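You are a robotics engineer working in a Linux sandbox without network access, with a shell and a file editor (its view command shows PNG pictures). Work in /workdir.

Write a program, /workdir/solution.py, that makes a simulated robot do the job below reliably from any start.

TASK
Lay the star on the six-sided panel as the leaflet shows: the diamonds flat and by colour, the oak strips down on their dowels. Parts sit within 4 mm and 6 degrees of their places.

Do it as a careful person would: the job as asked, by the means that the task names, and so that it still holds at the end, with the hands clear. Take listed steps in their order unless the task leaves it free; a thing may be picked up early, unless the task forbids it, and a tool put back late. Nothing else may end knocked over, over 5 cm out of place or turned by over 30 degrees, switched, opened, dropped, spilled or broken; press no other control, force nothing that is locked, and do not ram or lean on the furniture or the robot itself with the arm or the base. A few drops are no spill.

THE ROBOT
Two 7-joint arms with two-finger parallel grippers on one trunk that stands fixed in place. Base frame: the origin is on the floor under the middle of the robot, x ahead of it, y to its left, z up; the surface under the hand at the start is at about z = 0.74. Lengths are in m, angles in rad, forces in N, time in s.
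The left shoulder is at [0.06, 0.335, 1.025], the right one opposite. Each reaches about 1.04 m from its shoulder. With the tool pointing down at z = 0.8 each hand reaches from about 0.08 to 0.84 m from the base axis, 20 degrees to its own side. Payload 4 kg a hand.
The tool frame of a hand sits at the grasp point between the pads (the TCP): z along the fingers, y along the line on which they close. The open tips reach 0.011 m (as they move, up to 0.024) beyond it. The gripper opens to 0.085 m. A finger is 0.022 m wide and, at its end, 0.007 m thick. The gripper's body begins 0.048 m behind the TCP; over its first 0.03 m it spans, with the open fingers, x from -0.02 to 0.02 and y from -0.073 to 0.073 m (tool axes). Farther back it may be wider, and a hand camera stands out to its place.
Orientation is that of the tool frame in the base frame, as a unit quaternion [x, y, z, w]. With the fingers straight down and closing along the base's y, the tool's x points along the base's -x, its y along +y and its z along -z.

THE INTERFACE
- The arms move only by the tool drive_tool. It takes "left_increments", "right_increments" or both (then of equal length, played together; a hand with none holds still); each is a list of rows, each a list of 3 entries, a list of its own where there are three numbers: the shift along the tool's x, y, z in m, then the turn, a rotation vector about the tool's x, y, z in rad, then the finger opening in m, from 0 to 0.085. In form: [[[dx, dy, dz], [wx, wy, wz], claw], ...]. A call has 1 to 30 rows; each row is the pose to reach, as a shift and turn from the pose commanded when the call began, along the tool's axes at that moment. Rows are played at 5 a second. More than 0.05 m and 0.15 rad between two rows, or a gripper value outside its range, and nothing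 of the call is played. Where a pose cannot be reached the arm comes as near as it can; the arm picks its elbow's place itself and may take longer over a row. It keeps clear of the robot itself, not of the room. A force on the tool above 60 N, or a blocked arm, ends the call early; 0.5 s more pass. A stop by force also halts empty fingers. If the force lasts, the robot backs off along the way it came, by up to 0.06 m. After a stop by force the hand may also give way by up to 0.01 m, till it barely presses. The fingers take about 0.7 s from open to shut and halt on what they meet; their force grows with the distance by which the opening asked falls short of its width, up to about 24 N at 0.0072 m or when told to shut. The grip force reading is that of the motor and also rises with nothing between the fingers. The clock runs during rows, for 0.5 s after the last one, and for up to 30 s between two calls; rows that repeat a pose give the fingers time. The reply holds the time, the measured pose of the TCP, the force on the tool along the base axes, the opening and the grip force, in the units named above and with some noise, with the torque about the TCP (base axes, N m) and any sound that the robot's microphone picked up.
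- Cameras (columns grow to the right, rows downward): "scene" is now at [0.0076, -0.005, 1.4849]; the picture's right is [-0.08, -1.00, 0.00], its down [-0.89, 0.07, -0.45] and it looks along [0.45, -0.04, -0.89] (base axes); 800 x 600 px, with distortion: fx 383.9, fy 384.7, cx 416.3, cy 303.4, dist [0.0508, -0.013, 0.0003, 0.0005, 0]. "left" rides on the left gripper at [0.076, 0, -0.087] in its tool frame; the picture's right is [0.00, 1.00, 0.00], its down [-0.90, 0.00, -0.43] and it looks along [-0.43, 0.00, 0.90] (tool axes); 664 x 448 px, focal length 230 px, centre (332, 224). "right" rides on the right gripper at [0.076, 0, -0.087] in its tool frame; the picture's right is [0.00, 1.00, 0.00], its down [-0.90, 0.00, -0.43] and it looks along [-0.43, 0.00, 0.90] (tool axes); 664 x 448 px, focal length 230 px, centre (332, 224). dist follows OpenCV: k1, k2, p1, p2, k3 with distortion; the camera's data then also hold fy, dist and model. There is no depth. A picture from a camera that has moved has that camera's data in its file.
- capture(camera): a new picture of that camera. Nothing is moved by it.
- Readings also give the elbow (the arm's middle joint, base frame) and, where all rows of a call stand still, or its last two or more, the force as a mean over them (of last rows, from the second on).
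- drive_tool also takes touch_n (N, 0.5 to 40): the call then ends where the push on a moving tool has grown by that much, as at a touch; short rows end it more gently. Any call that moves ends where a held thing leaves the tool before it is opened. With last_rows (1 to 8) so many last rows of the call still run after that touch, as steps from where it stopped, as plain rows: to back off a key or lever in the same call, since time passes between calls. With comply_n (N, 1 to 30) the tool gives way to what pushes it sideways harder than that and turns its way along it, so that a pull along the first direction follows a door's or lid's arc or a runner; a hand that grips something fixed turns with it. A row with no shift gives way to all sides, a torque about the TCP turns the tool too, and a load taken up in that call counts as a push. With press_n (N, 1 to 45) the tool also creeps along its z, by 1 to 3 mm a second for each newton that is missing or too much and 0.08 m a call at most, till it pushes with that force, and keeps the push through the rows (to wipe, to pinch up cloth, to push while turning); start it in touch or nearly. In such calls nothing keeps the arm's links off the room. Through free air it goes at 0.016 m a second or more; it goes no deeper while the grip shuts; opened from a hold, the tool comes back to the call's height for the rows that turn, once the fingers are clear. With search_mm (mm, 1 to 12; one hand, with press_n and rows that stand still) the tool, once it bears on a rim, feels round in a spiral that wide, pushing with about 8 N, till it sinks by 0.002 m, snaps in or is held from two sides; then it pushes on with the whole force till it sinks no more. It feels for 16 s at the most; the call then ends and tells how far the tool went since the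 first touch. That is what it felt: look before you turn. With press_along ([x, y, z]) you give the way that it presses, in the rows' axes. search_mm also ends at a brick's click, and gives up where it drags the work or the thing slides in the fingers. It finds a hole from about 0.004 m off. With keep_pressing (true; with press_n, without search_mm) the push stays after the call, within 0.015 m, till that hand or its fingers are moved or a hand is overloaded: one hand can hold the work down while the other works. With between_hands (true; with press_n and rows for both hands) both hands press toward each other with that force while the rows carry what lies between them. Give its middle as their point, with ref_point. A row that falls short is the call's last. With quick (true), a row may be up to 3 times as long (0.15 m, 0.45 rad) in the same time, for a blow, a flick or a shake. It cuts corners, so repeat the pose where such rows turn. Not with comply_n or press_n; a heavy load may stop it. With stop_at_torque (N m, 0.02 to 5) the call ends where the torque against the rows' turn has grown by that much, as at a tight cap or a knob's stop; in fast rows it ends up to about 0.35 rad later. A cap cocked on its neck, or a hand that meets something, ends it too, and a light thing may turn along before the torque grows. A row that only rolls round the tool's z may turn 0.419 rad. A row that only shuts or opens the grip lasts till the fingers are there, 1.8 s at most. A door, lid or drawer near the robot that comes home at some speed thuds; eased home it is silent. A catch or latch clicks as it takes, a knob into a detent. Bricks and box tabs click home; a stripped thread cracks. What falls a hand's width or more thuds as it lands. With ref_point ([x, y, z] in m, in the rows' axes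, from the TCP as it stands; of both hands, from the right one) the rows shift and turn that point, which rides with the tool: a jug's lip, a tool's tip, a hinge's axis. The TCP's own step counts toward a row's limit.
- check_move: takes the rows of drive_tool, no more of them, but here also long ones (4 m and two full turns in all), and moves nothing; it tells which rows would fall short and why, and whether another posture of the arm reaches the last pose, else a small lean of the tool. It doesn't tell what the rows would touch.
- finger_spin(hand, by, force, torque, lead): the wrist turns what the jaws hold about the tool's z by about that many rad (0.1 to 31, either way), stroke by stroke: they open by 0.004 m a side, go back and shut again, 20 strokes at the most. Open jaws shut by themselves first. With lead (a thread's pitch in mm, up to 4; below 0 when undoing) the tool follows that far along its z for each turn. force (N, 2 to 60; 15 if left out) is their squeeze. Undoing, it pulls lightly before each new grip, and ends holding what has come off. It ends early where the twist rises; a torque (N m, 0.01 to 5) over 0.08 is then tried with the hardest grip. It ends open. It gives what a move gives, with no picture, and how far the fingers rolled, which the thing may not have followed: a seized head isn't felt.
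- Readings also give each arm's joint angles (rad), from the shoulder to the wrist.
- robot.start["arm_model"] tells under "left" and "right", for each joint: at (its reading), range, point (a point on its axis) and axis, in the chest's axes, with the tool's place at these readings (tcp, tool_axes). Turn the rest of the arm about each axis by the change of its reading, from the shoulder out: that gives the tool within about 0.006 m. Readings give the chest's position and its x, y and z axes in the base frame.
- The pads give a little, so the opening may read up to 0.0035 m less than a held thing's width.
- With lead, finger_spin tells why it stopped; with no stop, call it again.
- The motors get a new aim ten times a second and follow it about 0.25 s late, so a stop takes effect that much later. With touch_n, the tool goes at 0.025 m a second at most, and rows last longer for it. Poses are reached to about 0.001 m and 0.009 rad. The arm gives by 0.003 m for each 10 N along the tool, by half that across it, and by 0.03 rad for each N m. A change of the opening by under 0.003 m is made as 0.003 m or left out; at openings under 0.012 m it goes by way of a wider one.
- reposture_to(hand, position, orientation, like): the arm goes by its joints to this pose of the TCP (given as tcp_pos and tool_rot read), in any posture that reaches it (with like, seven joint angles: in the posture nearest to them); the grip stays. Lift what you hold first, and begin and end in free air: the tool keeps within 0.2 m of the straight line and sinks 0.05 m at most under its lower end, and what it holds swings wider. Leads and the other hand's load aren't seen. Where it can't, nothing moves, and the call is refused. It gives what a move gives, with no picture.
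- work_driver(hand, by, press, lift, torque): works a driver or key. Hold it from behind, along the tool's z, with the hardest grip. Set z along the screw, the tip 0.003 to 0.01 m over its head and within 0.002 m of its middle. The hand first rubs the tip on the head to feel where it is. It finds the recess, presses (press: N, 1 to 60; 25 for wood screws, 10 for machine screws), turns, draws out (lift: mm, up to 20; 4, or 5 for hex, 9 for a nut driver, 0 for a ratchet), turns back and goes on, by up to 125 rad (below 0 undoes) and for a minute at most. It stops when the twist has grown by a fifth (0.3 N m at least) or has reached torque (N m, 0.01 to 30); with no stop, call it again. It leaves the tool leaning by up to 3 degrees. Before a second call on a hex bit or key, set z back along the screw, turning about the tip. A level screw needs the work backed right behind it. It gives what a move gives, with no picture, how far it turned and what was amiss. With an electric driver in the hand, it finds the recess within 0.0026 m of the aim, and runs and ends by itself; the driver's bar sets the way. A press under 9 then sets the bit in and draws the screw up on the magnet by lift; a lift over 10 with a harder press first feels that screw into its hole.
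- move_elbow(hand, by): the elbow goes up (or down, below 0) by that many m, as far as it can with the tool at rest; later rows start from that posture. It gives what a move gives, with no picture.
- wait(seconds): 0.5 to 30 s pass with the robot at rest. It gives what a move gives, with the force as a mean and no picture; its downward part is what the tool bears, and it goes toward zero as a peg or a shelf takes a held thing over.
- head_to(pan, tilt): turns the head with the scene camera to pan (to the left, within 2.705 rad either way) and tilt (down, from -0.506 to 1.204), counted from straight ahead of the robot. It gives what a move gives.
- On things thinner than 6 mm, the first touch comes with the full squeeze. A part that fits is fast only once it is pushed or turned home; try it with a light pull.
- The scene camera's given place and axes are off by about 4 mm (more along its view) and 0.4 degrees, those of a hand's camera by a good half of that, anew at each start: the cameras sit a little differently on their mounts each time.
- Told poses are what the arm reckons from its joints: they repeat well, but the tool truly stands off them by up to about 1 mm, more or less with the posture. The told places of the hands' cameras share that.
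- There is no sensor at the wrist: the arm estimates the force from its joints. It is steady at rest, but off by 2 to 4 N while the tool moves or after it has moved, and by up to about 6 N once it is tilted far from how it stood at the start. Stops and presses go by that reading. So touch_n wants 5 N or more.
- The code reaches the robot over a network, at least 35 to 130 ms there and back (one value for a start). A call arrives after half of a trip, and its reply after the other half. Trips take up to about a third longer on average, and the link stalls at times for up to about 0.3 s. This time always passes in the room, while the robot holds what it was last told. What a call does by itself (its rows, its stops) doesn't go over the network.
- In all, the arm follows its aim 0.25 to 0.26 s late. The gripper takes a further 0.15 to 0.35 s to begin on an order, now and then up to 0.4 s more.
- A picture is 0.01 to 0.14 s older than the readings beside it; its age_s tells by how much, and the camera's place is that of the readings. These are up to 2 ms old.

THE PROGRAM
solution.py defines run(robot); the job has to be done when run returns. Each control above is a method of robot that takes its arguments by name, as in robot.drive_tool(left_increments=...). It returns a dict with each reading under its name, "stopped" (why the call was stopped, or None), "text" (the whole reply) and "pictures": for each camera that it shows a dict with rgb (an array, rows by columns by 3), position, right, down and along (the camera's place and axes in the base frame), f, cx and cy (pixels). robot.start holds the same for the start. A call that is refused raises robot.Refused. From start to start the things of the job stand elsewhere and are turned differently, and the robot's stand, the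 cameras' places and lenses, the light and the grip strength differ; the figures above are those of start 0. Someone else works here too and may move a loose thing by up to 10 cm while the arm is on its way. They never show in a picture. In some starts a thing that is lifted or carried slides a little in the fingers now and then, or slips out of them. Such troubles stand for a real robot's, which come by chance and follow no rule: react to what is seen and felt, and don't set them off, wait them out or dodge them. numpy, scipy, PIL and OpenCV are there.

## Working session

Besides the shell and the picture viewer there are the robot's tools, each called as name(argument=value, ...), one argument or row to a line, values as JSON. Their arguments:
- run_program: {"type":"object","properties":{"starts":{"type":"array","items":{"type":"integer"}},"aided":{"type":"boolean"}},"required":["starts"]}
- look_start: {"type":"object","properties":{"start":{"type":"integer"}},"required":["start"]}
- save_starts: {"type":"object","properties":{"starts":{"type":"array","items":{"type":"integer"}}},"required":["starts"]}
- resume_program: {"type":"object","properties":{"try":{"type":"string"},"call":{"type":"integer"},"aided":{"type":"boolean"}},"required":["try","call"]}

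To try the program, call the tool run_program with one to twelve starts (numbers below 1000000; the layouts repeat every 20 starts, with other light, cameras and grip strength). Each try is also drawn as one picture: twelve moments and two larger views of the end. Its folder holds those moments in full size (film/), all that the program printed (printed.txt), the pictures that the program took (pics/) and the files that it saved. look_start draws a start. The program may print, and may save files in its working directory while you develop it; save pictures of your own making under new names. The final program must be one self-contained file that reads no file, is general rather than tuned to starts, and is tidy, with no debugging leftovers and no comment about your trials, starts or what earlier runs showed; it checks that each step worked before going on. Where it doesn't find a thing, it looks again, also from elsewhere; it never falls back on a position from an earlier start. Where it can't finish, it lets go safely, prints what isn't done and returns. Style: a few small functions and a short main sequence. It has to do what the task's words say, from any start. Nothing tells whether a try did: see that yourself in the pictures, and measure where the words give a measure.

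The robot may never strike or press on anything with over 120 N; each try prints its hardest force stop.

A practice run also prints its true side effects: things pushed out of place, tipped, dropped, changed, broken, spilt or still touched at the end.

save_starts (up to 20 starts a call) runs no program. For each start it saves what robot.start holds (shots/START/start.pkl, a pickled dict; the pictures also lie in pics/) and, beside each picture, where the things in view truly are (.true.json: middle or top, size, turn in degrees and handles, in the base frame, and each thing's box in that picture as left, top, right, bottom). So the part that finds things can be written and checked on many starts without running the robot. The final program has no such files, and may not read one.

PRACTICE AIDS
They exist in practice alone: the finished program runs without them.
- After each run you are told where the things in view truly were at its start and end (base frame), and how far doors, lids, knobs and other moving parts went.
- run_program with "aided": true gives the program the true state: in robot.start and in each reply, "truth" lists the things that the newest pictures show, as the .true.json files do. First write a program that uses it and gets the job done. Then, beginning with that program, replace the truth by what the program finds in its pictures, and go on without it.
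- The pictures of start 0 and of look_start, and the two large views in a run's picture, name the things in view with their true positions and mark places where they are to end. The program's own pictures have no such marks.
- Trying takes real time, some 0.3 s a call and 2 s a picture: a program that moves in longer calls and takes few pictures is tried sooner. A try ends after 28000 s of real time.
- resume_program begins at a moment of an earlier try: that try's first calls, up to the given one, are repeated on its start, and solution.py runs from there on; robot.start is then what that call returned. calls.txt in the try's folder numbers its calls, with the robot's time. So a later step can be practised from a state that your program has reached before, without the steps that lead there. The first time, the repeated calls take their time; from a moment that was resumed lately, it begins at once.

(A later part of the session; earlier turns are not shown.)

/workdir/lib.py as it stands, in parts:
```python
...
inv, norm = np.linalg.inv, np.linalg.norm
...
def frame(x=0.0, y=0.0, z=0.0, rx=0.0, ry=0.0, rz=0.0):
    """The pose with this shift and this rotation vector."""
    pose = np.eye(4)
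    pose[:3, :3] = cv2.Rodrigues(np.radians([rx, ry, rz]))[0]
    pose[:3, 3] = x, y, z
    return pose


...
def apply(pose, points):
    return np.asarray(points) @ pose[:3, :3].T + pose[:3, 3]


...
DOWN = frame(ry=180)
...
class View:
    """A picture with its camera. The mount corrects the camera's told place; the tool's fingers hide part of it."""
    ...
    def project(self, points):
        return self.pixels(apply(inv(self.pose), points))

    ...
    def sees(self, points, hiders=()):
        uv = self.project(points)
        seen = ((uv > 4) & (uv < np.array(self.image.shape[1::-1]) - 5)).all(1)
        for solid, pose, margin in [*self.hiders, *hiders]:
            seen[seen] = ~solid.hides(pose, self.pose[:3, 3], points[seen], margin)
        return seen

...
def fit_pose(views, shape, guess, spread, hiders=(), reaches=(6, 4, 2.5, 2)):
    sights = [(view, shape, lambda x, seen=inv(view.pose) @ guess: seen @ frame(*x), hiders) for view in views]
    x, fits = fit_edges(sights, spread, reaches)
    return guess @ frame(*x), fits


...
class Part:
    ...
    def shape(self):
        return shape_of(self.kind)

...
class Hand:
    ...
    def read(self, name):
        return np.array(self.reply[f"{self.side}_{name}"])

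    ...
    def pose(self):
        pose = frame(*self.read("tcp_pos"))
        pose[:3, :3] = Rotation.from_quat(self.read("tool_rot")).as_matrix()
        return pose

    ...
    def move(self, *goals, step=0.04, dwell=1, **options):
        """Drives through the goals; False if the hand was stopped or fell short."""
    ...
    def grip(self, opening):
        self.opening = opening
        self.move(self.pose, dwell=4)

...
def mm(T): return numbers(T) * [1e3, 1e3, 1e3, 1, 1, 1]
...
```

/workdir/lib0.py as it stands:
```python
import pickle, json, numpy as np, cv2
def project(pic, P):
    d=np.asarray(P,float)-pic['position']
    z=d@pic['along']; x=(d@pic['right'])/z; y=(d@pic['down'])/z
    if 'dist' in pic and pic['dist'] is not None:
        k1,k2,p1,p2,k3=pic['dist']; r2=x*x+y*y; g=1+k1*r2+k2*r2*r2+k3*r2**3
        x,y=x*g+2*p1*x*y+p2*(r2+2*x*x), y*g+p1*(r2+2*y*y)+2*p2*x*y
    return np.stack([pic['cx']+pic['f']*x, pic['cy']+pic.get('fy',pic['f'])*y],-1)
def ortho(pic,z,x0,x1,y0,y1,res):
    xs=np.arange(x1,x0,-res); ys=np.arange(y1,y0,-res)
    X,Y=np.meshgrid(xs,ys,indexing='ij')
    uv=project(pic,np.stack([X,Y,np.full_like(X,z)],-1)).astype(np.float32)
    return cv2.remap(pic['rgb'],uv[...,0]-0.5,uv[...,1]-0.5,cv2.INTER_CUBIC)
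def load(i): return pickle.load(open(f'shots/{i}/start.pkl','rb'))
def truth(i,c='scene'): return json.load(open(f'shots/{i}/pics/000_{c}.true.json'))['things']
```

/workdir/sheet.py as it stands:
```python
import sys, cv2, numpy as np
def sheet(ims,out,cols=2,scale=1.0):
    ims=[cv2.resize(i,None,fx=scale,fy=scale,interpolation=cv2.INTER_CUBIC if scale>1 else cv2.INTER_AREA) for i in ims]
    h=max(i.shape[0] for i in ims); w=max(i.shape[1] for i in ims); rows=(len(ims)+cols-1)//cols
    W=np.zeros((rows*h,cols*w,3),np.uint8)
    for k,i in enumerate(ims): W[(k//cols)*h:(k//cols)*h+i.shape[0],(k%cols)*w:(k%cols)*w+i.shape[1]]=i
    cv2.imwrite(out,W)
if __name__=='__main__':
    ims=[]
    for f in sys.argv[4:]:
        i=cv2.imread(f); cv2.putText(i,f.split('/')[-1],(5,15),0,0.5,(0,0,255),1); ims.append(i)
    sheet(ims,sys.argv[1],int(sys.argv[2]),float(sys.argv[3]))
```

```bash
cd /workdir; cat runs/006_start6/calls.txt; ls runs/006_start6/film runs/006_start6/pics | head -100
```

```text
1 3.3 s drive_tool
2 7.0 s drive_tool
3 10.6 s drive_tool
4 10.7 s capture
5 14.6 s drive_tool
6 14.8 s capture
7 18.7 s drive_tool
8 18.8 s capture
9 20.3 s drive_tool
10 23.9 s drive_tool
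11 25.0 s drive_tool
12 27.7 s drive_tool
13 27.8 s capture
14 31.5 s drive_tool
15 31.7 s capture
16 36.4 s drive_tool
17 41.5 s drive_tool
18 41.6 s capture
19 45.5 s drive_tool
20 45.7 s capture
21 49.5 s drive_tool
22 49.7 s capture
23 51.1 s drive_tool
24 54.6 s drive_tool
25 55.6 s drive_tool
26 58.2 s drive_tool
27 58.4 s capture
28 62.1 s drive_tool
29 62.3 s capture
30 67.1 s drive_tool
31 69.8 s drive_tool
32 69.9 s capture
33 72.3 s drive_tool
34 72.4 s capture
35 73.8 s drive_tool
36 75.6 s drive_tool
37 77.7 s drive_tool
38 80.1 s drive_tool
39 80.3 s capture
40 81.4 s drive_tool
41 83.6 s drive_tool
42 85.8 s drive_tool
43 87.4 s drive_tool
44 87.6 s capture
45 88.5 s drive_tool
46 90.7 s drive_tool
47 92.5 s drive_tool
48 93.9 s drive_tool
49 94.0 s capture
50 95.0 s drive_tool
51 97.2 s drive_tool
52 99.2 s drive_tool
53 100.7 s drive_tool
54 100.8 s capture
55 101.8 s drive_tool
56 104.2 s drive_tool
57 106.8 s drive_tool
58 108.0 s drive_tool
59 110.0 s drive_tool
60 111.3 s drive_tool
61 113.5 s drive_tool
62 116.4 s drive_tool
63 117.6 s drive_tool
64 117.8 s capture
65 119.1 s drive_tool
66 119.2 s capture
67 121.5 s drive_tool
68 121.8 s capture
69 123.2 s drive_tool
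70 125.0 s drive_tool
71 127.2 s drive_tool
72 128.7 s drive_tool
73 128.9 s capture
74 129.8 s drive_tool
75 132.2 s drive_tool
76 134.3 s drive_tool
77 135.3 s drive_tool
78 137.4 s drive_tool
79 138.6 s drive_tool
80 140.6 s drive_tool
81 144.1 s drive_tool
82 145.8 s drive_tool
83 146.0 s capture
84 149.1 s drive_tool
85 151.1 s drive_tool
86 151.2 s capture
87 153.6 s drive_tool
88 153.7 s capture
89 155.2 s drive_tool
90 157.1 s drive_tool
91 159.1 s drive_tool
92 163.1 s drive_tool
93 163.3 s capture
94 164.1 s drive_tool
95 166.6 s drive_tool
96 169.6 s drive_tool
97 170.7 s drive_tool
98 172.7 s drive_tool
99 174.0 s drive_tool
100 176.0 s drive_tool
101 179.5 s drive_tool
102 181.2 s drive_tool
103 181.3 s capture
104 184.6 s drive_tool
105 186.9 s drive_tool
106 187.0 s capture
107 189.3 s drive_tool
108 189.5 s capture
109 190.9 s drive_tool
110 192.9 s drive_tool
111 195.0 s drive_tool
112 198.8 s drive_tool
113 202.5 s drive_tool
114 202.6 s capture
115 203.5 s drive_tool
116 205.8 s drive_tool
117 208.9 s drive_tool
118 209.9 s drive_tool
119 211.9 s drive_tool
120 213.2 s drive_tool
121 215.4 s drive_tool
122 218.7 s drive_tool
123 220.8 s drive_tool
124 220.9 s capture
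125 226.0 s drive_tool
126 228.5 s drive_tool
127 228.6 s capture
128 230.9 s drive_tool
129 231.1 s capture
130 232.3 s drive_tool
131 234.1 s drive_tool
132 237.0 s drive_tool
133 240.0 s drive_tool
134 241.7 s drive_tool
135 241.8 s capture
136 244.2 s drive_tool
137 244.4 s capture
138 245.6 s drive_tool
139 247.5 s drive_tool
140 249.1 s drive_tool
141 251.5 s drive_tool
142 254.5 s drive_tool
143 256.6 s drive_tool
144 256.8 s capture
145 259.0 s drive_tool
146 259.1 s capture
147 261.4 s drive_tool
148 263.8 s drive_tool
149 266.3 s drive_tool
150 266.4 s capture
151 268.8 s drive_tool
152 268.9 s capture
153 270.1 s drive_tool
154 272.0 s drive_tool
155 274.0 s drive_tool
156 277.2 s drive_tool
157 277.4 s capture
158 278.5 s drive_tool
159 280.7 s drive_tool
160 283.3 s drive_tool
161 284.4 s drive_tool
162 286.2 s drive_tool
163 287.4 s drive_tool
164 287.6 s capture
165 290.7 s drive_tool
166 292.7 s drive_tool
167 292.8 s capture
168 295.6 s drive_tool
169 296.8 s drive_tool
170 297.0 s capture
171 299.1 s drive_tool
172 299.3 s capture
173 300.5 s drive_tool
174 302.3 s drive_tool
175 304.6 s drive_tool
176 307.6 s drive_tool
177 307.8 s capture
178 308.7 s drive_tool
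179 310.9 s drive_tool
180 313.8 s drive_tool
181 314.8 s drive_tool
182 316.9 s drive_tool
183 318.3 s drive_tool
184 318.4 s capture
185 321.5 s drive_tool
186 323.4 s drive_tool
187 323.5 s capture
188 325.6 s drive_tool
189 325.9 s capture
190 327.2 s drive_tool
191 329.0 s drive_tool
192 331.5 s drive_tool
193 333.9 s drive_tool
194 335.4 s drive_tool
195 335.6 s capture
196 338.3 s drive_tool
197 339.5 s drive_tool
198 339.7 s capture
199 342.1 s drive_tool
200 342.2 s capture
201 344.4 s drive_tool
202 346.1 s drive_tool
203 346.2 s capture
204 348.7 s drive_tool
205 351.2 s drive_tool
206 351.3 s capture
207 353.5 s drive_tool
208 353.6 s capture
209 354.8 s drive_tool
210 356.7 s drive_tool
211 358.7 s drive_tool
212 362.2 s drive_tool
213 364.8 s drive_tool
214 368.9 s drive_tool
215 369.9 s drive_tool
216 371.9 s drive_tool
217 373.6 s drive_tool
218 373.8 s capture
219 376.5 s drive_tool
220 378.6 s drive_tool
runs/006_start6/film:
00_0s.png
01_20s.png
02_50s.png
03_70s.png
04_92s.png
05_114s.png
06_146s.png
07_173s.png
08_219s.png
09_259s.png
10_326s.png
11_379s.png

runs/006_start6/pics:
000_left.json
000_left.png
000_right.json
000_right.png
000_scene.json
000_scene.png
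005_left.json
005_left.png
008_left.json
008_left.png
010_left.json
010_left.png
017_left.json
017_left.png
019_left.json
019_left.png
024_right.json
024_right.png
026_right.json
026_right.png
029_right.json
029_right.png
035_right.json
035_right.png
038_right.json
038_right.png
042_left.json
042_left.png
044_left.json
044_left.png
050_left.json
050_left.png
057_left.json
057_left.png
063_left.json
063_left.png
069_left.json
069_left.png
081_left.json
081_left.png
083_left.json
083_left.png
086_left.json
086_left.png
092_left.json
092_left.png
104_left.json
104_left.png
107_right.json
107_right.png
110_right.json
110_right.png
116_right.json
116_right.png
127_right.json
127_right.png
131_left.json
131_left.png
133_left.json
133_left.png
140_left.json
140_left.png
152_left.json
152_left.png
155_right.json
155_right.png
158_right.json
158_right.png
164_right.json
164_right.png
167_right.json
167_right.png
174_left.json
174_left.png
177_left.json
177_left.png
181_right.json
181_right.png
183_right.json
183_right.png
189_right.json
189_right.png
196_right.json
196_right.png
200_left.json
```

View /workdir/runs/006_start6/film.png

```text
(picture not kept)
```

```bash
cd /workdir; python3 - <<'E'
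from lib0 import *
s=load(6)
for j in s['arm_model']['right']['joints'] if 'joints' in s['arm_model']['right'] else [s['arm_model']['right']]: print(j)
E
cat > dbg.py <<'E'
import cv2, glob, pickle, numpy as np
from sheet import sheet
import lib as L
def views(run):
    kept=pickle.load(open(f'runs/{run}/views.pkl','rb'))
    files=[f for f in sorted(glob.glob(f'runs/{run}/pics/*.png'),key=lambda f:int(f.split('/')[-1].split('_')[0])) if '/000_' not in f and 'scene' not in f]
    files=files[len(files)-len(kept):] if len(files)>=len(kept) else files
    out=[]
    for f,(meta,mount,grey,tool,width,side) in zip(files,kept):
        rgb=cv2.imread(f)[...,::-1].copy()
        v=L.View(dict(meta,rgb=rgb),mount,grey,tool,width); v.rgb=rgb; v.tool=tool; v.width=width; v.side=side; v.mount=mount
        out.append(v)
    return out
def draw(view, items=(), k=2, region=None):
    x0,y0,x1,y1=region or (0,0,664,448)
    im=cv2.resize(view.rgb[y0:y1,x0:x1,::-1],None,fx=k,fy=k,interpolation=cv2.INTER_CUBIC)
    for shape,pose,*rest in items:
        eye=(np.linalg.inv(pose)@view.pose)[:3,3]; vis=((shape.normals@eye-shape.offsets)[shape.faces]>0).any(1)
        P=L.apply(pose,shape.points[vis]); P=P[view.sees(P)]
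        for p in view.project(P): cv2.circle(im,tuple(((p-[x0,y0]+.5)*k).astype(int)),1,(255,0,255),-1)
    return im
def crop(view, shape, pose, size=300, pad=14, dots=True):
    uv=view.project(L.apply(pose,shape.corners)); lo=np.maximum(uv.min(0)-pad,0).astype(int); hi=np.minimum(uv.max(0)+pad,view.rgb.shape[1::-1]).astype(int)
    if (hi-lo).min()<3: return np.zeros((10,10,3),np.uint8)
    return draw(view,[(shape,pose)] if dots else [],size/max(hi-lo),(*lo,*hi))
E
python3 - <<'E'
from dbg import *
V=views('006_start6')
P=L.frame(.48778,-.07621,.761)
sheet([draw(V[12],[(L.PANEL,P)],1),draw(V[27],[],1),draw(V[32],[],1),draw(V[45],[],1),draw(V[46],[],1),draw(V[52],[],1)],'pics/a.png',2,1.0)
E
```

```text
{'at': [-0.44541, 0.56217, -1.09467, 1.50395, 0.5037, 1.3816, 2.46004], 'range': [[-3.05433, 3.05433], [-2.19911, 2.19911], [-3.05433, 3.05433], [0.03491, 2.53073], [-3.05433, 3.05433], [-2.04204, 2.04204], [-3.05433, 3.05433]], 'point': [[0.06, -0.33, -0.1284], [0.0577, -0.3349, 0.0], [0.1561, -0.3889, 0.178], [0.2542, -0.4325, 0.359], [0.4103, -0.299, 0.323], [0.491, -0.2333, 0.3032], [0.4911, -0.2332, 0.1357]], 'axis': [[0.0, 0.0, 1.0], [0.4309, 0.9024, 0.0], [-0.481, 0.2296, -0.8461], [-0.4812, 0.7376, 0.4737], [-0.7633, -0.6183, 0.1872], [-0.6295, 0.777, -0.0005], [-0.001, -0.0002, 1.0]], 'slides': [False, False, False, False, False, False, False], 'tcp': [0.4912, -0.2331, -0.0063], 'tool_axes': [[-1.0, 0.0007, -0.001], [0.0007, 1.0, 0.0002], [0.001, 0.0002, -1.0]]}
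```

View /workdir/pics/a.png

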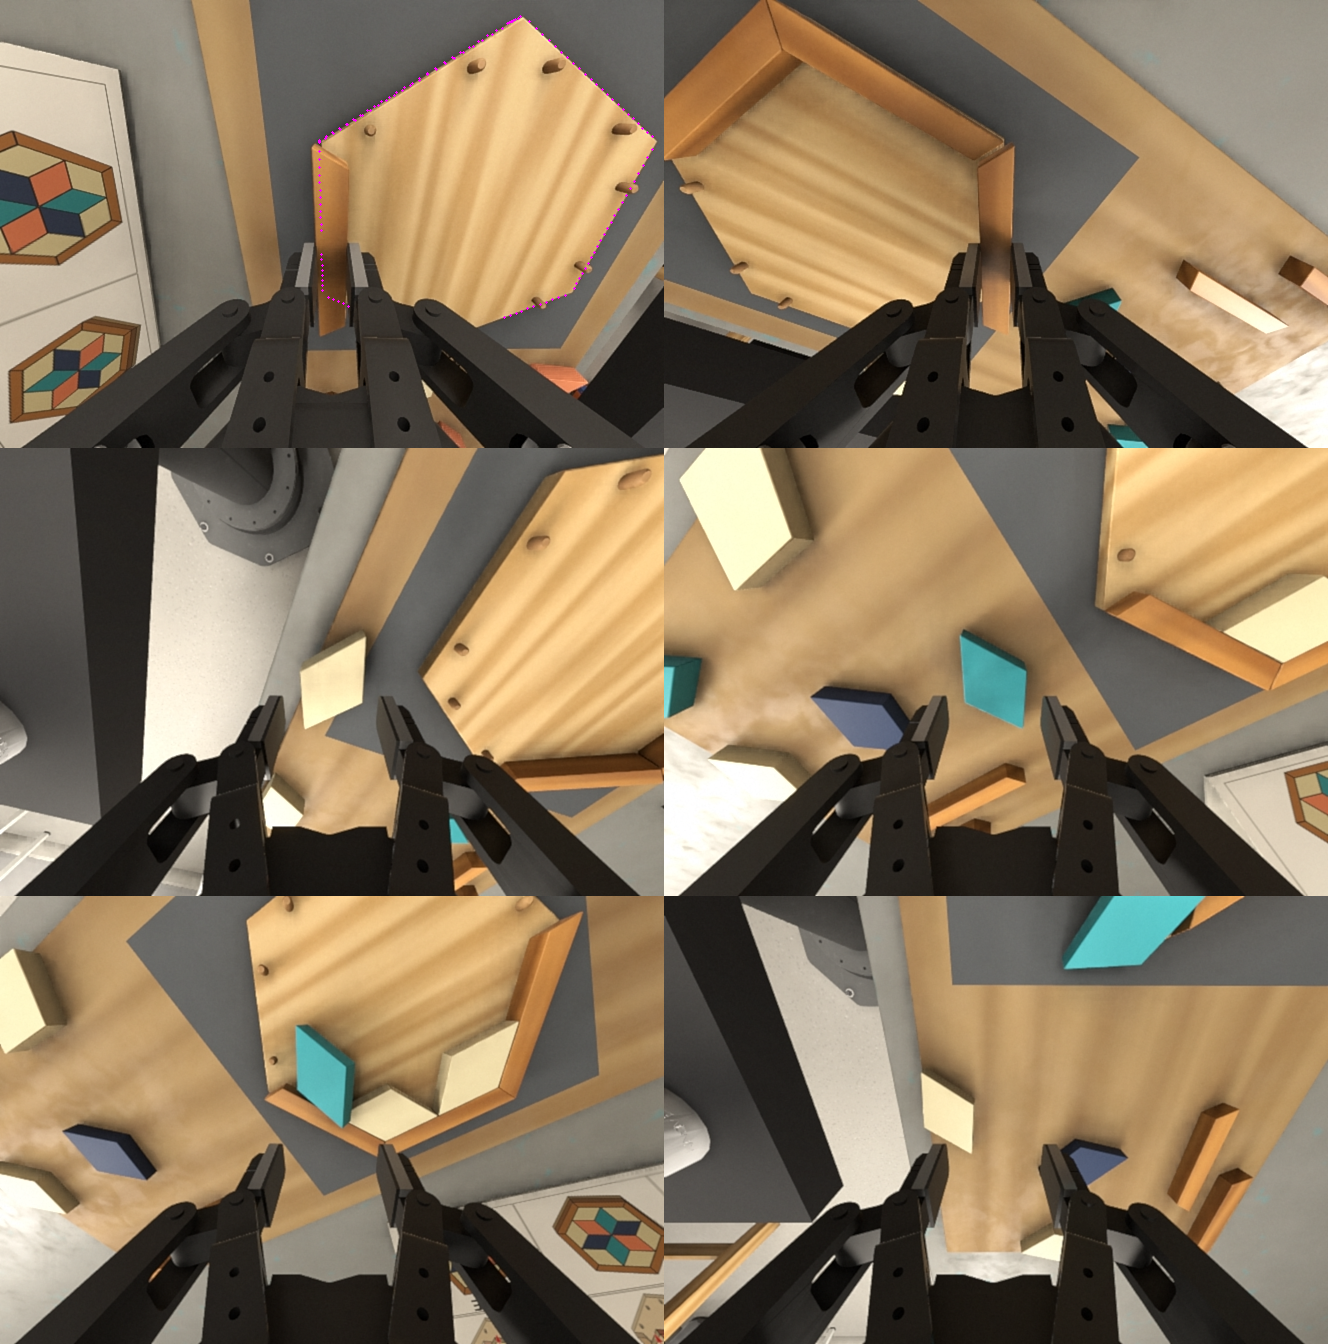

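```bash
cd /workdir; python3 - <<'E'
from dbg import *
V=views('006_start6')
ims=[]
for i,h in (12,(0.38,-1.57,25.79,-0.03,1.13,-0.46)),(19,(-0.47,-1.52,25.6,-0.03,1.43,-0.59)),(23,(-0.52,-0.07,29.06,0.03,-2.73,-0.11)),(27,(4.18,-0.29,26.36,0.01,0.32,-0.4)):
    v=V[i]
    print(L.mm(L.inv(v.tool)@v.told), L.mm(v.mount))
    best=None
    for rz in 0,180:
        P=v.tool@L.frame(*np.array(h[:3])/1e3,*h[3:])@L.DOWN@L.frame(rz=rz)
        _,f=L.fit_pose([v],L.STRIP,P,np.full(6,1e-5),(),(2,))
        if best is None or f.mean()>best[0]: best=(f.mean(),P)
    ims.append(draw(v,[(L.STRIP,best[1])],4,(292,130,372,350)))
sheet(ims,'pics/a.png',4)
E
```

```text
[ 74.34  -1.32 -86.4  -19.91 -19.99  88.4 ] [-0.27  2.36  5.83  0.14  0.12  0.08]
[ 74.05  -1.61 -86.71 -19.84 -19.96  88.46] [-0.27  2.36  5.83  0.14  0.12  0.08]
[ 75.79  -0.3  -86.33 -19.95 -20.04  88.51] [ 0.55  1.1   0.84 -0.05 -0.02 -0.03]
[ 77.51  -0.16 -86.6  -19.95 -19.94  88.44] [-0.27  2.36  5.83  0.14  0.12  0.08]
```

View /workdir/pics/a.png

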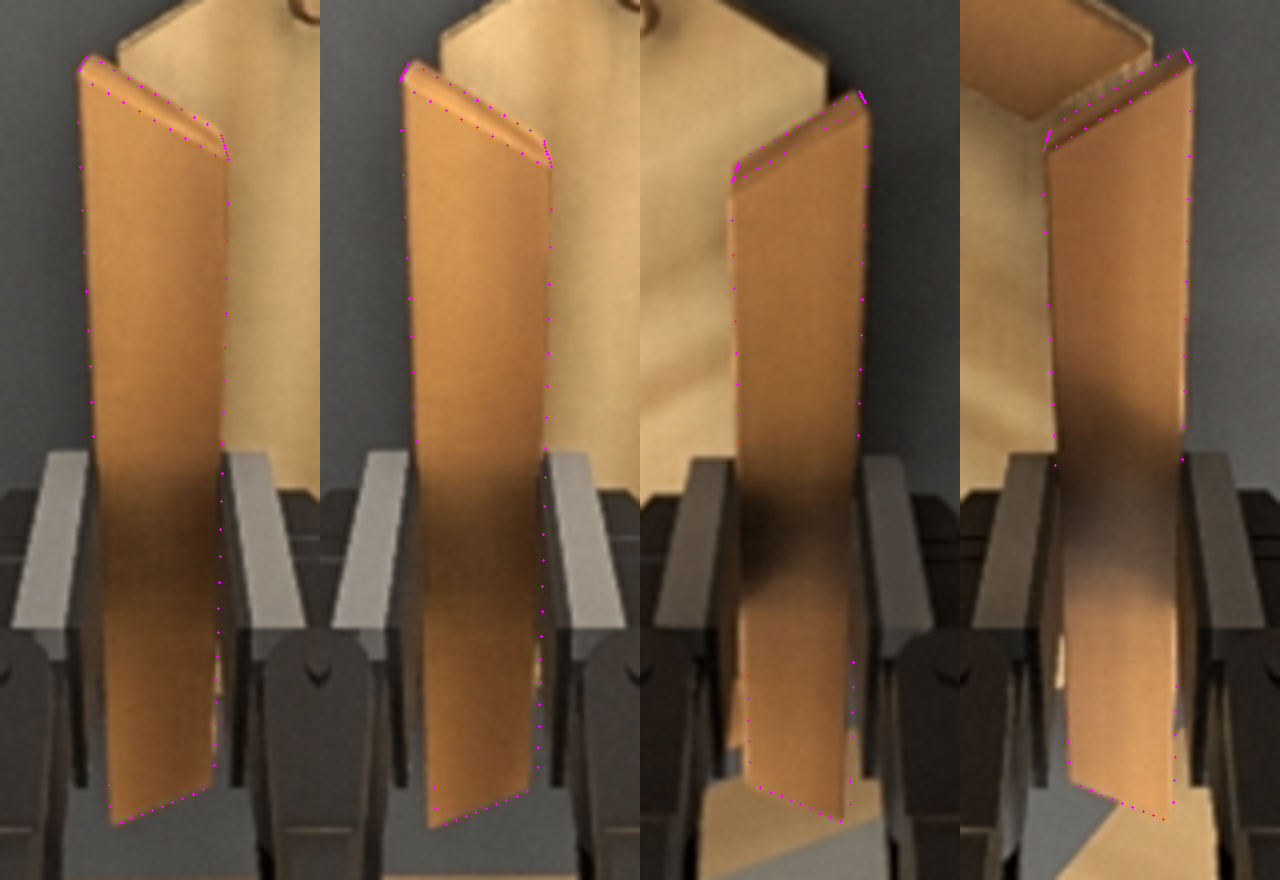

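```bash
cd /workdir; cat lib.py > solution.py; cat >> solution.py <<'E'

def run(robot):
    h = Hand(robot, 'right')
    p0 = h.pose
    def show(tag, r):
        h.reply = r
        print(tag, r['time_s'], mm(inv(p0) @ h.pose), h.read('width'), h.read('finger_force'), h.read('wrist_force'), h.read('joint angles'), r['stopped'])
    print(robot.start['text'])
    print(mm(p0 @ DOWN))
    show('start', robot.start)
    for k in range(3): show('wait', robot.wait(seconds=0.5))
    for w in 0.048, 0.044, 0.040, 0.03, 0.0:
        show('close %g' % w, robot.drive_tool(right_increments=[[[0,0,0],[0,0,0],w]]*2))
    r = robot.capture(camera='right'); show('cap', r); print(r['text'])
    show('up', robot.drive_tool(right_increments=[[[0,0,-0.03*k],[0,0,0],0.0] for k in (1,2,3)]))
    for k in range(3): show('wait', robot.wait(seconds=0.5))
    show('side', robot.drive_tool(right_increments=[[[-0.04*k,0,0],[0,0,0],0.0] for k in (1,2,3,3)]))
    for k in range(3): show('wait', robot.wait(seconds=0.5))
    show('turn', robot.drive_tool(right_increments=[[[0.02*k,0,0],[0,0,-0.13*k],0.0] for k in (1,2,3,4,5,6,7,8,8)]))
    for k in range(5): show('wait', robot.wait(seconds=0.5))
E
```

```text
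(no output)
```

resume_program(
  try="006_start6",
  call=131,
)

```text
start 6: the program crashed; ended at 245 s after 9 calls; force stops 0; side effects: star tile6 is still touched; picture: runs/007_start6/film.png
truly, at the start (base frame, m): oak edge strip middle [0.64, -0.279, 0.757], turned -55.0 degrees; oak edge strip middle [0.638, 0.04, 0.757], turned -94.0 degrees; oak edge strip middle [0.617, -0.433, 0.757], turned -90.0 degrees; oak edge strip middle [0.645, 0.289, 0.757], turned -118.0 degrees; oak edge strip middle [0.572, -0.363, 0.757], turned -90.0 degrees; oak edge strip middle [0.619, 0.156, 0.757], turned 24.0 degrees; teal diamond middle [0.49, -0.273, 0.757], turned -6.0 degrees; orange diamond middle [0.436, 0.231, 0.757], turned 104.0 degrees; blue diamond middle [0.509, 0.34, 0.757], turned -142.0 degrees; teal diamond middle [0.353, -0.463, 0.757], turned 79.0 degrees; orange diamond middle [0.362, 0.106, 0.757], turned 21.0 degrees; blue diamond middle [0.462, -0.365, 0.757], turned 16.0 degrees; cream diamond middle [0.341, -0.163, 0.757], turned 84.0 degrees; cream diamond middle [0.342, -0.313, 0.757], turned 115.0 degrees; cream diamond middle [0.344, 0.291, 0.757], turned 5.0 degrees; cream diamond middle [0.497, 0.1, 0.757], turned 58.0 degrees
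truly, at the end (base frame, m): oak edge strip middle [0.532, 0.001, 0.769], turned -30.0 degrees; oak edge strip middle [0.578, -0.078, 0.769], turned -90.0 degrees; oak edge strip middle [0.617, -0.433, 0.757], turned -90.0 degrees; oak edge strip middle [0.645, 0.289, 0.757], turned -118.0 degrees; oak edge strip middle [0.572, -0.363, 0.757], turned -90.0 degrees; oak edge strip middle [0.533, -0.157, 0.769], turned -150.0 degrees; teal diamond middle [0.49, -0.273, 0.757], turned -6.0 degrees; orange diamond middle [0.436, 0.231, 0.757], turned 104.0 degrees; blue diamond middle [0.509, 0.34, 0.757], turned -142.0 degrees; teal diamond middle [0.353, -0.463, 0.757], turned 79.0 degrees; orange diamond middle [0.362, 0.106, 0.757], turned 21.0 degrees; blue diamond middle [0.462, -0.365, 0.757], turned 16.0 degrees; cream diamond middle [0.338, -0.164, 0.757], turned 83.0 degrees; cream diamond middle [0.342, -0.313, 0.757], turned 115.0 degrees; cream diamond middle [0.344, 0.291, 0.757], turned 5.0 degrees; cream diamond middle [0.497, 0.1, 0.757], turned 58.0 degrees
_elbow: [0.1571, 0.3612, 1.433]
right_tcp_pos: [0.3414, -0.1626, 0.784]
right_tool_rot: [0.55, 0.835, -0.001, 0.001]
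right_wrist_force: [0.1, -0.6, 1.7]
right_wrist_torque: [0.04, 0.07, 0.13]
right_width: 0.0522
right_finger_force: 0.1
right_joint angles: [0.065, 0.648, -0.651, 2.22, 0.815, 0.531, 0.625]
right_elbow: [0.3109, -0.3211, 1.3629]
right joints allow a turn about the tool's z of: [5.76, -2.967]
chest position: [0.0001, 0.0001, 1.0247]
chest axes: [[1.0, 0.0, 0.0], [0.0, 1.0, 0.0], [0.0, 0.0, 1.0]]
head pan, tilt: [-0.094, 1.016]
[ 341.4  -162.6   784.     -0.12   -0.12  -66.74]
start 234.1 [-0.  0.  0.  0. -0. -0.] 0.0522 0.1 [ 0.1 -0.6  1.7] [ 0.07  0.65 -0.65  2.22  0.81  0.53  0.62] None
wait 235.2 [-0.13  0.05 -0.1   0.   -0.   -0.  ] 0.0522 0.1 [ 0.1 -0.6  1.7] [ 0.07  0.65 -0.65  2.22  0.81  0.53  0.62] None
wait 236.4 [-0.09 -0.04 -0.1   0.   -0.   -0.  ] 0.0522 0.1 [ 0.1 -0.6  1.7] [ 0.07  0.65 -0.65  2.22  0.81  0.53  0.62] None
wait 237.5 [-0.13  0.05 -0.1   0.   -0.   -0.  ] 0.0522 0.1 [ 0.1 -0.6  1.7] [ 0.07  0.65 -0.65  2.22  0.81  0.53  0.62] None
close 0.048 239.1 [-0.13  0.05 -0.1   0.   -0.   -0.  ] 0.0479 0.1 [ 0.1 -0.5  1.7] [ 0.07  0.65 -0.65  2.22  0.81  0.53  0.62] None
close 0.044 240.2 [-0.09 -0.04 -0.1   0.   -0.   -0.  ] 0.0437 0.1 [ 0.  -0.6  1.7] [ 0.07  0.65 -0.65  2.22  0.81  0.53  0.62] None
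close 0.04 241.8 [-0.13  0.05 -0.2   0.   -0.   -0.  ] 0.0409 2.6 [ 0.3 -0.5  1.9] [ 0.07  0.65 -0.65  2.22  0.81  0.53  0.62] None
close 0.03 243.2 [-0.03  2.82 -4.8   0.   -0.   -0.  ] 0.0287 6.6 [ 0.7  1.2 12.4] [ 0.05  0.64 -0.67  2.21  0.8   0.55  0.64] None
close 0 245.0 [-0.55 -0.02 -4.7   0.   -0.   -0.  ] 0.0 19.6 [ 1.4 -0.2  1.1] [ 0.05  0.64 -0.67  2.22  0.8   0.55  0.64] stopped in row 1 (right hand): the held thing left the tool; the commanded pose is now the measured one
Traceback (most recent call last):
  File "solution.py", line 856, in run
    r = robot.capture(camera='right'); show('cap', r); print(r['text'])
                                       ~~~~^^^^^^^^^^
  File "solution.py", line 849, in show
    print(tag, r['time_s'], mm(inv(p0) @ h.pose), h.read('width'), h.read('finger_force'), h.read('wrist_force'), h.read('joint angles'), r['stopped'])
               ~^^^^^^^^^^
KeyError: 'time_s'
```

```bash
cd /workdir; cat lib.py > solution.py; cat >> solution.py <<'E'

def run(robot):
    h = Hand(robot, 'right'); h.opening = 0.052
    p0 = h.pose
    def show(tag):
        r = h.reply
        print(tag, r['time_s'], mm(inv(p0) @ h.pose), h.read('width'), h.read('finger_force'), h.read('wrist_force'), r['stopped'] and r['stopped'][:60])
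    def where(tag):
        r = robot.capture(camera='right')
        t = min(r['truth'], key=lambda t: norm(np.array(t.get('middle', [9,9,9])) - h.pose[:3,3]))
        print('   ', tag, t['middle'], 'depth', round(1e3*(t['middle'][2] + 0.008 - (h.pose[2,3] - 0.023)), 2))
        return r
    r = where('init'); print(r.keys(), r['text'][:300])
    for d, ask in (0.004, 0.0), (0.003, 0.0), (0.002, 0.0), (0.001, 0.0), (0.0, 0.0375), (0.0, 0.0355), (-0.001, 0.0375):
        h.move(p0 @ frame(z=d), step=0.005, dwell=3)
        show('at %g ask %g' % (d, ask))
        h.grip(ask); show('  closed')
        h.move(h.pose @ frame(z=-0.02), step=0.01, dwell=2); where('lifted')
        h.reply = robot.wait(seconds=6); where('later'); show('  later')
        h.move(p0 @ frame(z=d+0.002), step=0.002, touch_n=6); show('  down')
        h.grip(0.052)
E
```

```text
(no output)
```

resume_program(
  try="006_start6",
  call=131,
  aided=true,
)

```text
start 6: the program crashed; ended at 234 s after 1 calls; force stops 0; side effects: none; picture: runs/008_start6/film.png
truly, at the start (base frame, m): oak edge strip middle [0.64, -0.279, 0.757], turned -55.0 degrees; oak edge strip middle [0.638, 0.04, 0.757], turned -94.0 degrees; oak edge strip middle [0.617, -0.433, 0.757], turned -90.0 degrees; oak edge strip middle [0.645, 0.289, 0.757], turned -118.0 degrees; oak edge strip middle [0.572, -0.363, 0.757], turned -90.0 degrees; oak edge strip middle [0.619, 0.156, 0.757], turned 24.0 degrees; teal diamond middle [0.49, -0.273, 0.757], turned -6.0 degrees; orange diamond middle [0.436, 0.231, 0.757], turned 104.0 degrees; blue diamond middle [0.509, 0.34, 0.757], turned -142.0 degrees; teal diamond middle [0.353, -0.463, 0.757], turned 79.0 degrees; orange diamond middle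 [0.362, 0.106, 0.757], turned 21.0 degrees; blue diamond middle [0.462, -0.365, 0.757], turned 16.0 degrees; cream diamond middle [0.341, -0.163, 0.757], turned 84.0 degrees; cream diamond middle [0.342, -0.313, 0.757], turned 115.0 degrees; cream diamond middle [0.344, 0.291, 0.757], turned 5.0 degrees; cream diamond middle [0.497, 0.1, 0.757], turned 58.0 degrees
truly, at the end (base frame, m): oak edge strip middle [0.532, 0.001, 0.769], turned -30.0 degrees; oak edge strip middle [0.578, -0.078, 0.769], turned -90.0 degrees; oak edge strip middle [0.617, -0.433, 0.757], turned -90.0 degrees; oak edge strip middle [0.645, 0.289, 0.757], turned -118.0 degrees; oak edge strip middle [0.572, -0.363, 0.757], turned -90.0 degrees; oak edge strip middle [0.533, -0.157, 0.769], turned -150.0 degrees; teal diamond middle [0.49, -0.273, 0.757], turned -6.0 degrees; orange diamond middle [0.436, 0.231, 0.757], turned 104.0 degrees; blue diamond middle [0.509, 0.34, 0.757], turned -142.0 degrees; teal diamond middle [0.353, -0.463, 0.757], turned 79.0 degrees; orange diamond middle [0.362, 0.106, 0.757], turned 21.0 degrees; blue diamond middle [0.462, -0.365, 0.757], turned 16.0 degrees; cream diamond middle [0.341, -0.163, 0.757], turned 84.0 degrees; cream diamond middle [0.342, -0.313, 0.757], turned 115.0 degrees; cream diamond middle [0.344, 0.291, 0.757], turned 5.0 degrees; cream diamond middle [0.497, 0.1, 0.757], turned 58.0 degrees
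Traceback (most recent call last):
  File "solution.py", line 855, in run
    r = where('init'); print(r.keys(), r['text'][:300])
  File "solution.py", line 853, in where
    print('   ', tag, t['middle'], 'depth', round(1e3*(t['middle'][2] + 0.008 - (h.pose[2,3] - 0.023)), 2))
                      ~^^^^^^^^^^
KeyError: 'middle'
```

```bash
cd /workdir; python3 -c "
from lib0 import *
print(truth(6)[:2]); print(truth(6,'right')[:2])"; ls runs/008_start6 runs/008_start6/pics; cat runs/008_start6/pics/*right*.json | tail -30 | cut -c1-900
```

```text
[{'name': 'oak edge strip', 'centre': [0.64, -0.279, 0.757], 'size': [0.114, 0.016, 0.016], 'yaw': -55.0, 'tilt': 0, 'foot_top_z': [0.749, 0.765], 'box': [474, 234, 503, 258]}, {'name': 'oak edge strip', 'centre': [0.638, 0.04, 0.757], 'size': [0.114, 0.016, 0.016], 'yaw': -94.0, 'tilt': 0, 'foot_top_z': [0.749, 0.765], 'box': [362, 251, 401, 259]}]
[{'name': 'oak edge strip', 'centre': [0.64, -0.279, 0.757], 'size': [0.114, 0.016, 0.016], 'yaw': -55.0, 'tilt': 0, 'foot_top_z': [0.749, 0.765], 'box': [281, 234, 335, 272]}, {'name': 'oak edge strip', 'centre': [0.638, 0.04, 0.757], 'size': [0.114, 0.016, 0.016], 'yaw': -94.0, 'tilt': 0, 'foot_top_z': [0.749, 0.765], 'box': [451, 244, 517, 260]}]
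runs/008_start6:
calls.txt
film
film.png
pics
printed.txt
solution.py

runs/008_start6/pics:
163_right.json
163_right.png
{"position": [0.3112, -0.093, 0.87], "right": [0.9195, 0.3931, -0.0009], "down": [0.3545, -0.8282, 0.4341], "along": [0.1699, -0.3995, -0.9009], "f": 230.3, "cx": 332.0, "cy": 224.0, "age_s": 0.036}
```

```bash
cd /workdir; sed -i "s/t.get('middle', \[9,9,9\])/t.get('centre', [9,9,9])/; s/t\['middle'\]/t['centre']/g" solution.py; sed -i "s/print('   ', tag, t\['centre'\],/print('   ', tag, t['centre'], t['tilt'],/" solution.py; tail -22 solution.py
```

```text
    pickle.dump(KEPT, open('views.pkl', 'wb'))

def run(robot):
    h = Hand(robot, 'right'); h.opening = 0.052
    p0 = h.pose
    def show(tag):
        r = h.reply
        print(tag, r['time_s'], mm(inv(p0) @ h.pose), h.read('width'), h.read('finger_force'), h.read('wrist_force'), r['stopped'] and r['stopped'][:60])
    def where(tag):
        r = robot.capture(camera='right')
        t = min(r['truth'], key=lambda t: norm(np.array(t.get('centre', [9,9,9])) - h.pose[:3,3]))
        print('   ', tag, t['centre'], t['tilt'], 'depth', round(1e3*(t['centre'][2] + 0.008 - (h.pose[2,3] - 0.023)), 2))
        return r
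    r = where('init'); print(r.keys(), r['text'][:300])
    for d, ask in (0.004, 0.0), (0.003, 0.0), (0.002, 0.0), (0.001, 0.0), (0.0, 0.0375), (0.0, 0.0355), (-0.001, 0.0375):
        h.move(p0 @ frame(z=d), step=0.005, dwell=3)
        show('at %g ask %g' % (d, ask))
        h.grip(ask); show('  closed')
        h.move(h.pose @ frame(z=-0.02), step=0.01, dwell=2); where('lifted')
        h.reply = robot.wait(seconds=6); where('later'); show('  later')
        h.move(p0 @ frame(z=d+0.002), step=0.002, touch_n=6); show('  down')
        h.grip(0.052)
```

resume_program(
  try="006_start6",
  call=131,
  aided=true,
)

```text
start 6: the program ran to its end; ended at 355 s after 57 calls; force stops 0; side effects: none; picture: runs/009_start6/film.png
truly, at the start (base frame, m): oak edge strip middle [0.64, -0.279, 0.757], turned -55.0 degrees; oak edge strip middle [0.638, 0.04, 0.757], turned -94.0 degrees; oak edge strip middle [0.617, -0.433, 0.757], turned -90.0 degrees; oak edge strip middle [0.645, 0.289, 0.757], turned -118.0 degrees; oak edge strip middle [0.572, -0.363, 0.757], turned -90.0 degrees; oak edge strip middle [0.619, 0.156, 0.757], turned 24.0 degrees; teal diamond middle [0.49, -0.273, 0.757], turned -6.0 degrees; orange diamond middle [0.436, 0.231, 0.757], turned 104.0 degrees; blue diamond middle [0.509, 0.34, 0.757], turned -142.0 degrees; teal diamond middle [0.353, -0.463, 0.757], turned 79.0 degrees; orange diamond middle [0.362, 0.106, 0.757], turned 21.0 degrees; blue diamond middle [0.462, -0.365, 0.757], turned 16.0 degrees; cream diamond middle [0.341, -0.163, 0.757], turned 84.0 degrees; cream diamond middle [0.342, -0.313, 0.757], turned 115.0 degrees; cream diamond middle [0.344, 0.291, 0.757], turned 5.0 degrees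; cream diamond middle [0.497, 0.1, 0.757], turned 58.0 degrees
truly, at the end (base frame, m): oak edge strip middle [0.532, 0.001, 0.769], turned -30.0 degrees; oak edge strip middle [0.578, -0.078, 0.769], turned -90.0 degrees; oak edge strip middle [0.617, -0.433, 0.757], turned -90.0 degrees; oak edge strip middle [0.645, 0.289, 0.757], turned -118.0 degrees; oak edge strip middle [0.572, -0.363, 0.757], turned -90.0 degrees; oak edge strip middle [0.533, -0.157, 0.769], turned -150.0 degrees; teal diamond middle [0.49, -0.273, 0.757], turned -6.0 degrees; orange diamond middle [0.436, 0.231, 0.757], turned 104.0 degrees; blue diamond middle [0.509, 0.34, 0.757], turned -142.0 degrees; teal diamond middle [0.353, -0.463, 0.757], turned 79.0 degrees; orange diamond middle [0.362, 0.106, 0.757], turned 21.0 degrees; blue diamond middle [0.462, -0.365, 0.757], turned 16.0 degrees; cream diamond middle [0.342, -0.163, 0.757], turned 83.0 degrees; cream diamond middle [0.342, -0.313, 0.757], turned 115.0 degrees; cream diamond middle [0.344, 0.291, 0.757], turned 5.0 degrees; cream diamond middle [0.497, 0.1, 0.757], turned 58.0 degrees
hand): the force on the tool change
at 0 ask 0.0375 304.6 [-0.18 -0.08  0.2   0.   -0.   -0.  ] 0.0522 0.2 [ 0.9 -0.9  0.4] None
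  closed 307.2 [-0.18 -0.08  0.3   0.16  0.03 -0.  ] 0.0409 15.7 [ 0.9 -0.9  0.5] None
    lifted [0.341, -0.163, 0.778] 0 depth 4.6
    later [0.341, -0.163, 0.778] 0 depth 4.7
  later 315.4 [ -0.4   -0.48 -20.3    0.16   0.03  -0.  ] 0.0409 15.7 [-0.5  0.9 -1.1] None
   short right [-0.23 -0.21  1.9   0.06  0.1  -0.  ] [-0.1  0.   0.4] [ 0.07  0.65 -0.65  2.22  0.83  0.53  0.61] stopped in row 13 (right hand): the force on the tool changed by as much as was asked; the commanded pose now 
  down 318.8 [ 0.24  0.21  0.1  -0.06 -0.1   0.  ] 0.0409 15.8 [-0.1  0.   0.4] stopped in row 13 (right hand): the force on the tool change
at 0 ask 0.0355 322.1 [ 0.14  0.17  0.1  -0.06 -0.1   0.  ] 0.0525 0.0 [ 0.1 -0.2  0.1] None
  closed 324.1 [-0.09 -0.04 -0.1   0.25 -0.03  0.1 ] 0.0409 15.6 [ 1.2  0.2 -0.5] None
    lifted [0.341, -0.163, 0.777] 0 depth 3.9
    later [0.341, -0.163, 0.777] 0 depth 4.1
  later 332.6 [ -0.11  -0.14 -19.9    0.25  -0.03   0.1 ] 0.0409 15.7 [ 0.4  0.9 -0.1] None
   short right [ 0.37  0.17  1.9  -0.25  0.03 -0.1 ] [-0.1  0.8  2.3] [ 0.06  0.65 -0.66  2.22  0.81  0.54  0.62] stopped in row 12 (right hand): the force on the tool changed by as much as was asked; the commanded pose now 
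  down 335.8 [-0.37 -0.16  0.1   0.25 -0.03  0.1 ] 0.0409 15.9 [-0.1  0.8  2.3] stopped in row 12 (right hand): the force on the tool change
at -0.001 ask 0.0375 339.3 [ 0.56  0.46 -0.8   0.25 -0.03  0.1 ] 0.0525 0.1 [0.2 0.2 0.6] None
   short right [-0.19 -0.29  2.8   0.    0.    0.1 ] [-0.6  0.2  0.3] [ 0.05  0.64 -0.67  2.21  0.8   0.55  0.64] stopped in row 1 (right hand): the held thing left the tool; the commanded pose is now the measured one
  closed 341.0 [ 0.75  0.76 -3.6   0.25 -0.03 -0.  ] 0.0381 0.1 [-0.6  0.2  0.3] stopped in row 1 (right hand): the held thing left the tool;
    lifted [0.342, -0.163, 0.757] 0 depth -19.7
    later [0.342, -0.163, 0.757] 0 depth -19.7
  later 349.3 [  0.8    0.25 -23.7    0.25  -0.03  -0.  ] 0.0381 0.1 [ 0.7  0.9 -0.1] None
   short right [-0.19 -0.51  4.9  -0.19  0.13  0.  ] [-0.2  0.6  6.5] [ 0.05  0.64 -0.67  2.21  0.8   0.55  0.64] stopped in row 14 (right hand): the force on the tool changed by as much as was asked; the commanded pose now 
  down 352.8 [ 0.2   0.52 -3.9   0.19 -0.13 -0.  ] 0.0318 0.3 [-0.2  0.6  6.5] stopped in row 14 (right hand): the force on the tool change
```

```bash
cd /workdir; cat runs/009_start6/printed.txt | cut -c1-200
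```

```text
    init [0.341, -0.163, 0.757] 0 depth 4.0
dict_keys(['stopped', 'text', 'taken', 'truth', 'pictures']) taken
at 0.004 ask 0 235.7 [-0.03  0.09  4.1   0.   -0.   -0.  ] 0.0522 0.1 [ 1.2 -0.1  2. ] None
  closed 237.9 [-0.03  0.09  4.    0.   -0.   -0.  ] 0.0409 26.8 [ 1.2 -0.2  2.1] None
    lifted [0.341, -0.163, 0.777] 0 depth 8.2
    later [0.341, -0.163, 0.777] 0 depth 8.2
  later 246.2 [ -0.02  -0.32 -15.8    0.    -0.    -0.  ] 0.0409 26.8 [ 0.3  0.4 -2.3] None
   short right [-0.22  0.23  2.    0.   -0.    0.  ] [0.7 0.  1.5] [ 0.07  0.66 -0.65  2.22  0.84  0.53  0.59] stopped in row 12 (right hand): the force on the tool changed by as much as was asked; th
  down 249.3 [ 0.22 -0.23  4.    0.   -0.   -0.  ] 0.0409 26.5 [0.7 0.  1.5] stopped in row 12 (right hand): the force on the tool change
at 0.003 ask 0 252.6 [-0.23  0.55  3.1   0.   -0.   -0.  ] 0.0522 0.0 [-0.3 -0.9  0.6] None
  closed 254.9 [-0.28  0.42  3.1   0.   -0.   -0.  ] 0.0413 26.8 [-0.3 -0.8  0.7] None
    lifted [0.341, -0.163, 0.777] 0 depth 7.3
    later [0.341, -0.163, 0.777] 0 depth 7.4
  later 263.2 [  0.12  -0.15 -16.6    0.    -0.    -0.  ] 0.0413 26.5 [ 1.8 -0.3 -0.7] None
   short right [-0.1  -0.04  1.7   0.   -0.    0.  ] [-0.6  0.3  1.3] [ 0.06  0.66 -0.66  2.22  0.84  0.53  0.6 ] stopped in row 12 (right hand): the force on the tool changed by as much as was asked;
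  down 266.5 [ 0.1   0.04  3.3   0.   -0.   -0.  ] 0.0413 26.6 [-0.6  0.3  1.3] stopped in row 12 (right hand): the force on the tool change
at 0.002 ask 0 270.0 [ 0.24  0.21  2.1   0.   -0.   -0.  ] 0.0522 0.0 [0.1 0.2 0.3] None
  closed 272.0 [ 0.28  0.12  2.    0.   -0.   -0.  ] 0.0413 27.1 [0.2 0.3 0.3] None
    lifted [0.341, -0.163, 0.777] 0 depth 5.8
    later [0.341, -0.163, 0.777] 0 depth 5.9
  later 280.2 [  0.17  -0.02 -18.1    0.    -0.    -0.  ] 0.0409 27.0 [-0.2  0.7 -0.4] None
   short right [ 0.09  0.04  2.2   0.   -0.    0.  ] [1.  1.7 1.1] [ 0.06  0.66 -0.66  2.22  0.83  0.53  0.61] stopped in row 13 (right hand): the force on the tool changed by as much as was asked; th
  down 283.6 [-0.09 -0.04  1.8   0.   -0.   -0.  ] 0.0409 26.8 [1.  1.7 1.1] stopped in row 13 (right hand): the force on the tool change
at 0.001 ask 0 287.1 [-0.13  0.05  1.    0.   -0.   -0.  ] 0.0522 0.1 [ 0.9  1.7 -0.2] None
  closed 289.7 [-0.18 -0.08  1.1   0.16  0.03 -0.  ] 0.0409 26.6 [ 0.9  1.8 -0.3] None
    lifted [0.341, -0.163, 0.777] 0 depth 5.2
    later [0.341, -0.163, 0.777] 0 depth 5.3
  later 297.9 [  0.17  -0.02 -18.7    0.16   0.03  -0.  ] 0.0409 27.0 [ 0.6 -1.  -1.2] None
   short right [ 0.17 -0.14  1.8   0.   -0.    0.  ] [ 1.1 -1.2  1.6] [ 0.06  0.65 -0.66  2.22  0.83  0.53  0.61] stopped in row 12 (right hand): the force on the tool changed by as much as was asked;
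  down 301.1 [-0.17  0.14  1.2   0.   -0.   -0.  ] 0.0409 26.4 [ 1.1 -1.2  1.6] stopped in row 12 (right hand): the force on the tool change
at 0 ask 0.0375 304.6 [-0.18 -0.08  0.2   0.   -0.   -0.  ] 0.0522 0.2 [ 0.9 -0.9  0.4] None
  closed 307.2 [-0.18 -0.08  0.3   0.16  0.03 -0.  ] 0.0409 15.7 [ 0.9 -0.9  0.5] None
    lifted [0.341, -0.163, 0.778] 0 depth 4.6
    later [0.341, -0.163, 0.778] 0 depth 4.7
  later 315.4 [ -0.4   -0.48 -20.3    0.16   0.03  -0.  ] 0.0409 15.7 [-0.5  0.9 -1.1] None
   short right [-0.23 -0.21  1.9   0.06  0.1  -0.  ] [-0.1  0.   0.4] [ 0.07  0.65 -0.65  2.22  0.83  0.53  0.61] stopped in row 13 (right hand): the force on the tool changed by as much as was asked;
  down 318.8 [ 0.24  0.21  0.1  -0.06 -0.1   0.  ] 0.0409 15.8 [-0.1  0.   0.4] stopped in row 13 (right hand): the force on the tool change
at 0 ask 0.0355 322.1 [ 0.14  0.17  0.1  -0.06 -0.1   0.  ] 0.0525 0.0 [ 0.1 -0.2  0.1] None
  closed 324.1 [-0.09 -0.04 -0.1   0.25 -0.03  0.1 ] 0.0409 15.6 [ 1.2  0.2 -0.5] None
    lifted [0.341, -0.163, 0.777] 0 depth 3.9
    later [0.341, -0.163, 0.777] 0 depth 4.1
  later 332.6 [ -0.11  -0.14 -19.9    0.25  -0.03   0.1 ] 0.0409 15.7 [ 0.4  0.9 -0.1] None
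   short right [ 0.37  0.17  1.9  -0.25  0.03 -0.1 ] [-0.1  0.8  2.3] [ 0.06  0.65 -0.66  2.22  0.81  0.54  0.62] stopped in row 12 (right hand): the force on the tool changed by as much as was asked;
  down 335.8 [-0.37 -0.16  0.1   0.25 -0.03  0.1 ] 0.0409 15.9 [-0.1  0.8  2.3] stopped in row 12 (right hand): the force on the tool change
at -0.001 ask 0.0375 339.3 [ 0.56  0.46 -0.8   0.25 -0.03  0.1 ] 0.0525 0.1 [0.2 0.2 0.6] None
   short right [-0.19 -0.29  2.8   0.    0.    0.1 ] [-0.6  0.2  0.3] [ 0.05  0.64 -0.67  2.21  0.8   0.55  0.64] stopped in row 1 (right hand): the held thing left the tool; the commanded pose is now
  closed 341.0 [ 0.75  0.76 -3.6   0.25 -0.03 -0.  ] 0.0381 0.1 [-0.6  0.2  0.3] stopped in row 1 (right hand): the held thing left the tool;
    lifted [0.342, -0.163, 0.757] 0 depth -19.7
    later [0.342, -0.163, 0.757] 0 depth -19.7
  later 349.3 [  0.8    0.25 -23.7    0.25  -0.03  -0.  ] 0.0381 0.1 [ 0.7  0.9 -0.1] None
   short right [-0.19 -0.51  4.9  -0.19  0.13  0.  ] [-0.2  0.6  6.5] [ 0.05  0.64 -0.67  2.21  0.8   0.55  0.64] stopped in row 14 (right hand): the force on the tool changed by as much as was asked;
  down 352.8 [ 0.2   0.52 -3.9   0.19 -0.13 -0.  ] 0.0318 0.3 [-0.2  0.6  6.5] stopped in row 14 (right hand): the force on the tool change
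```

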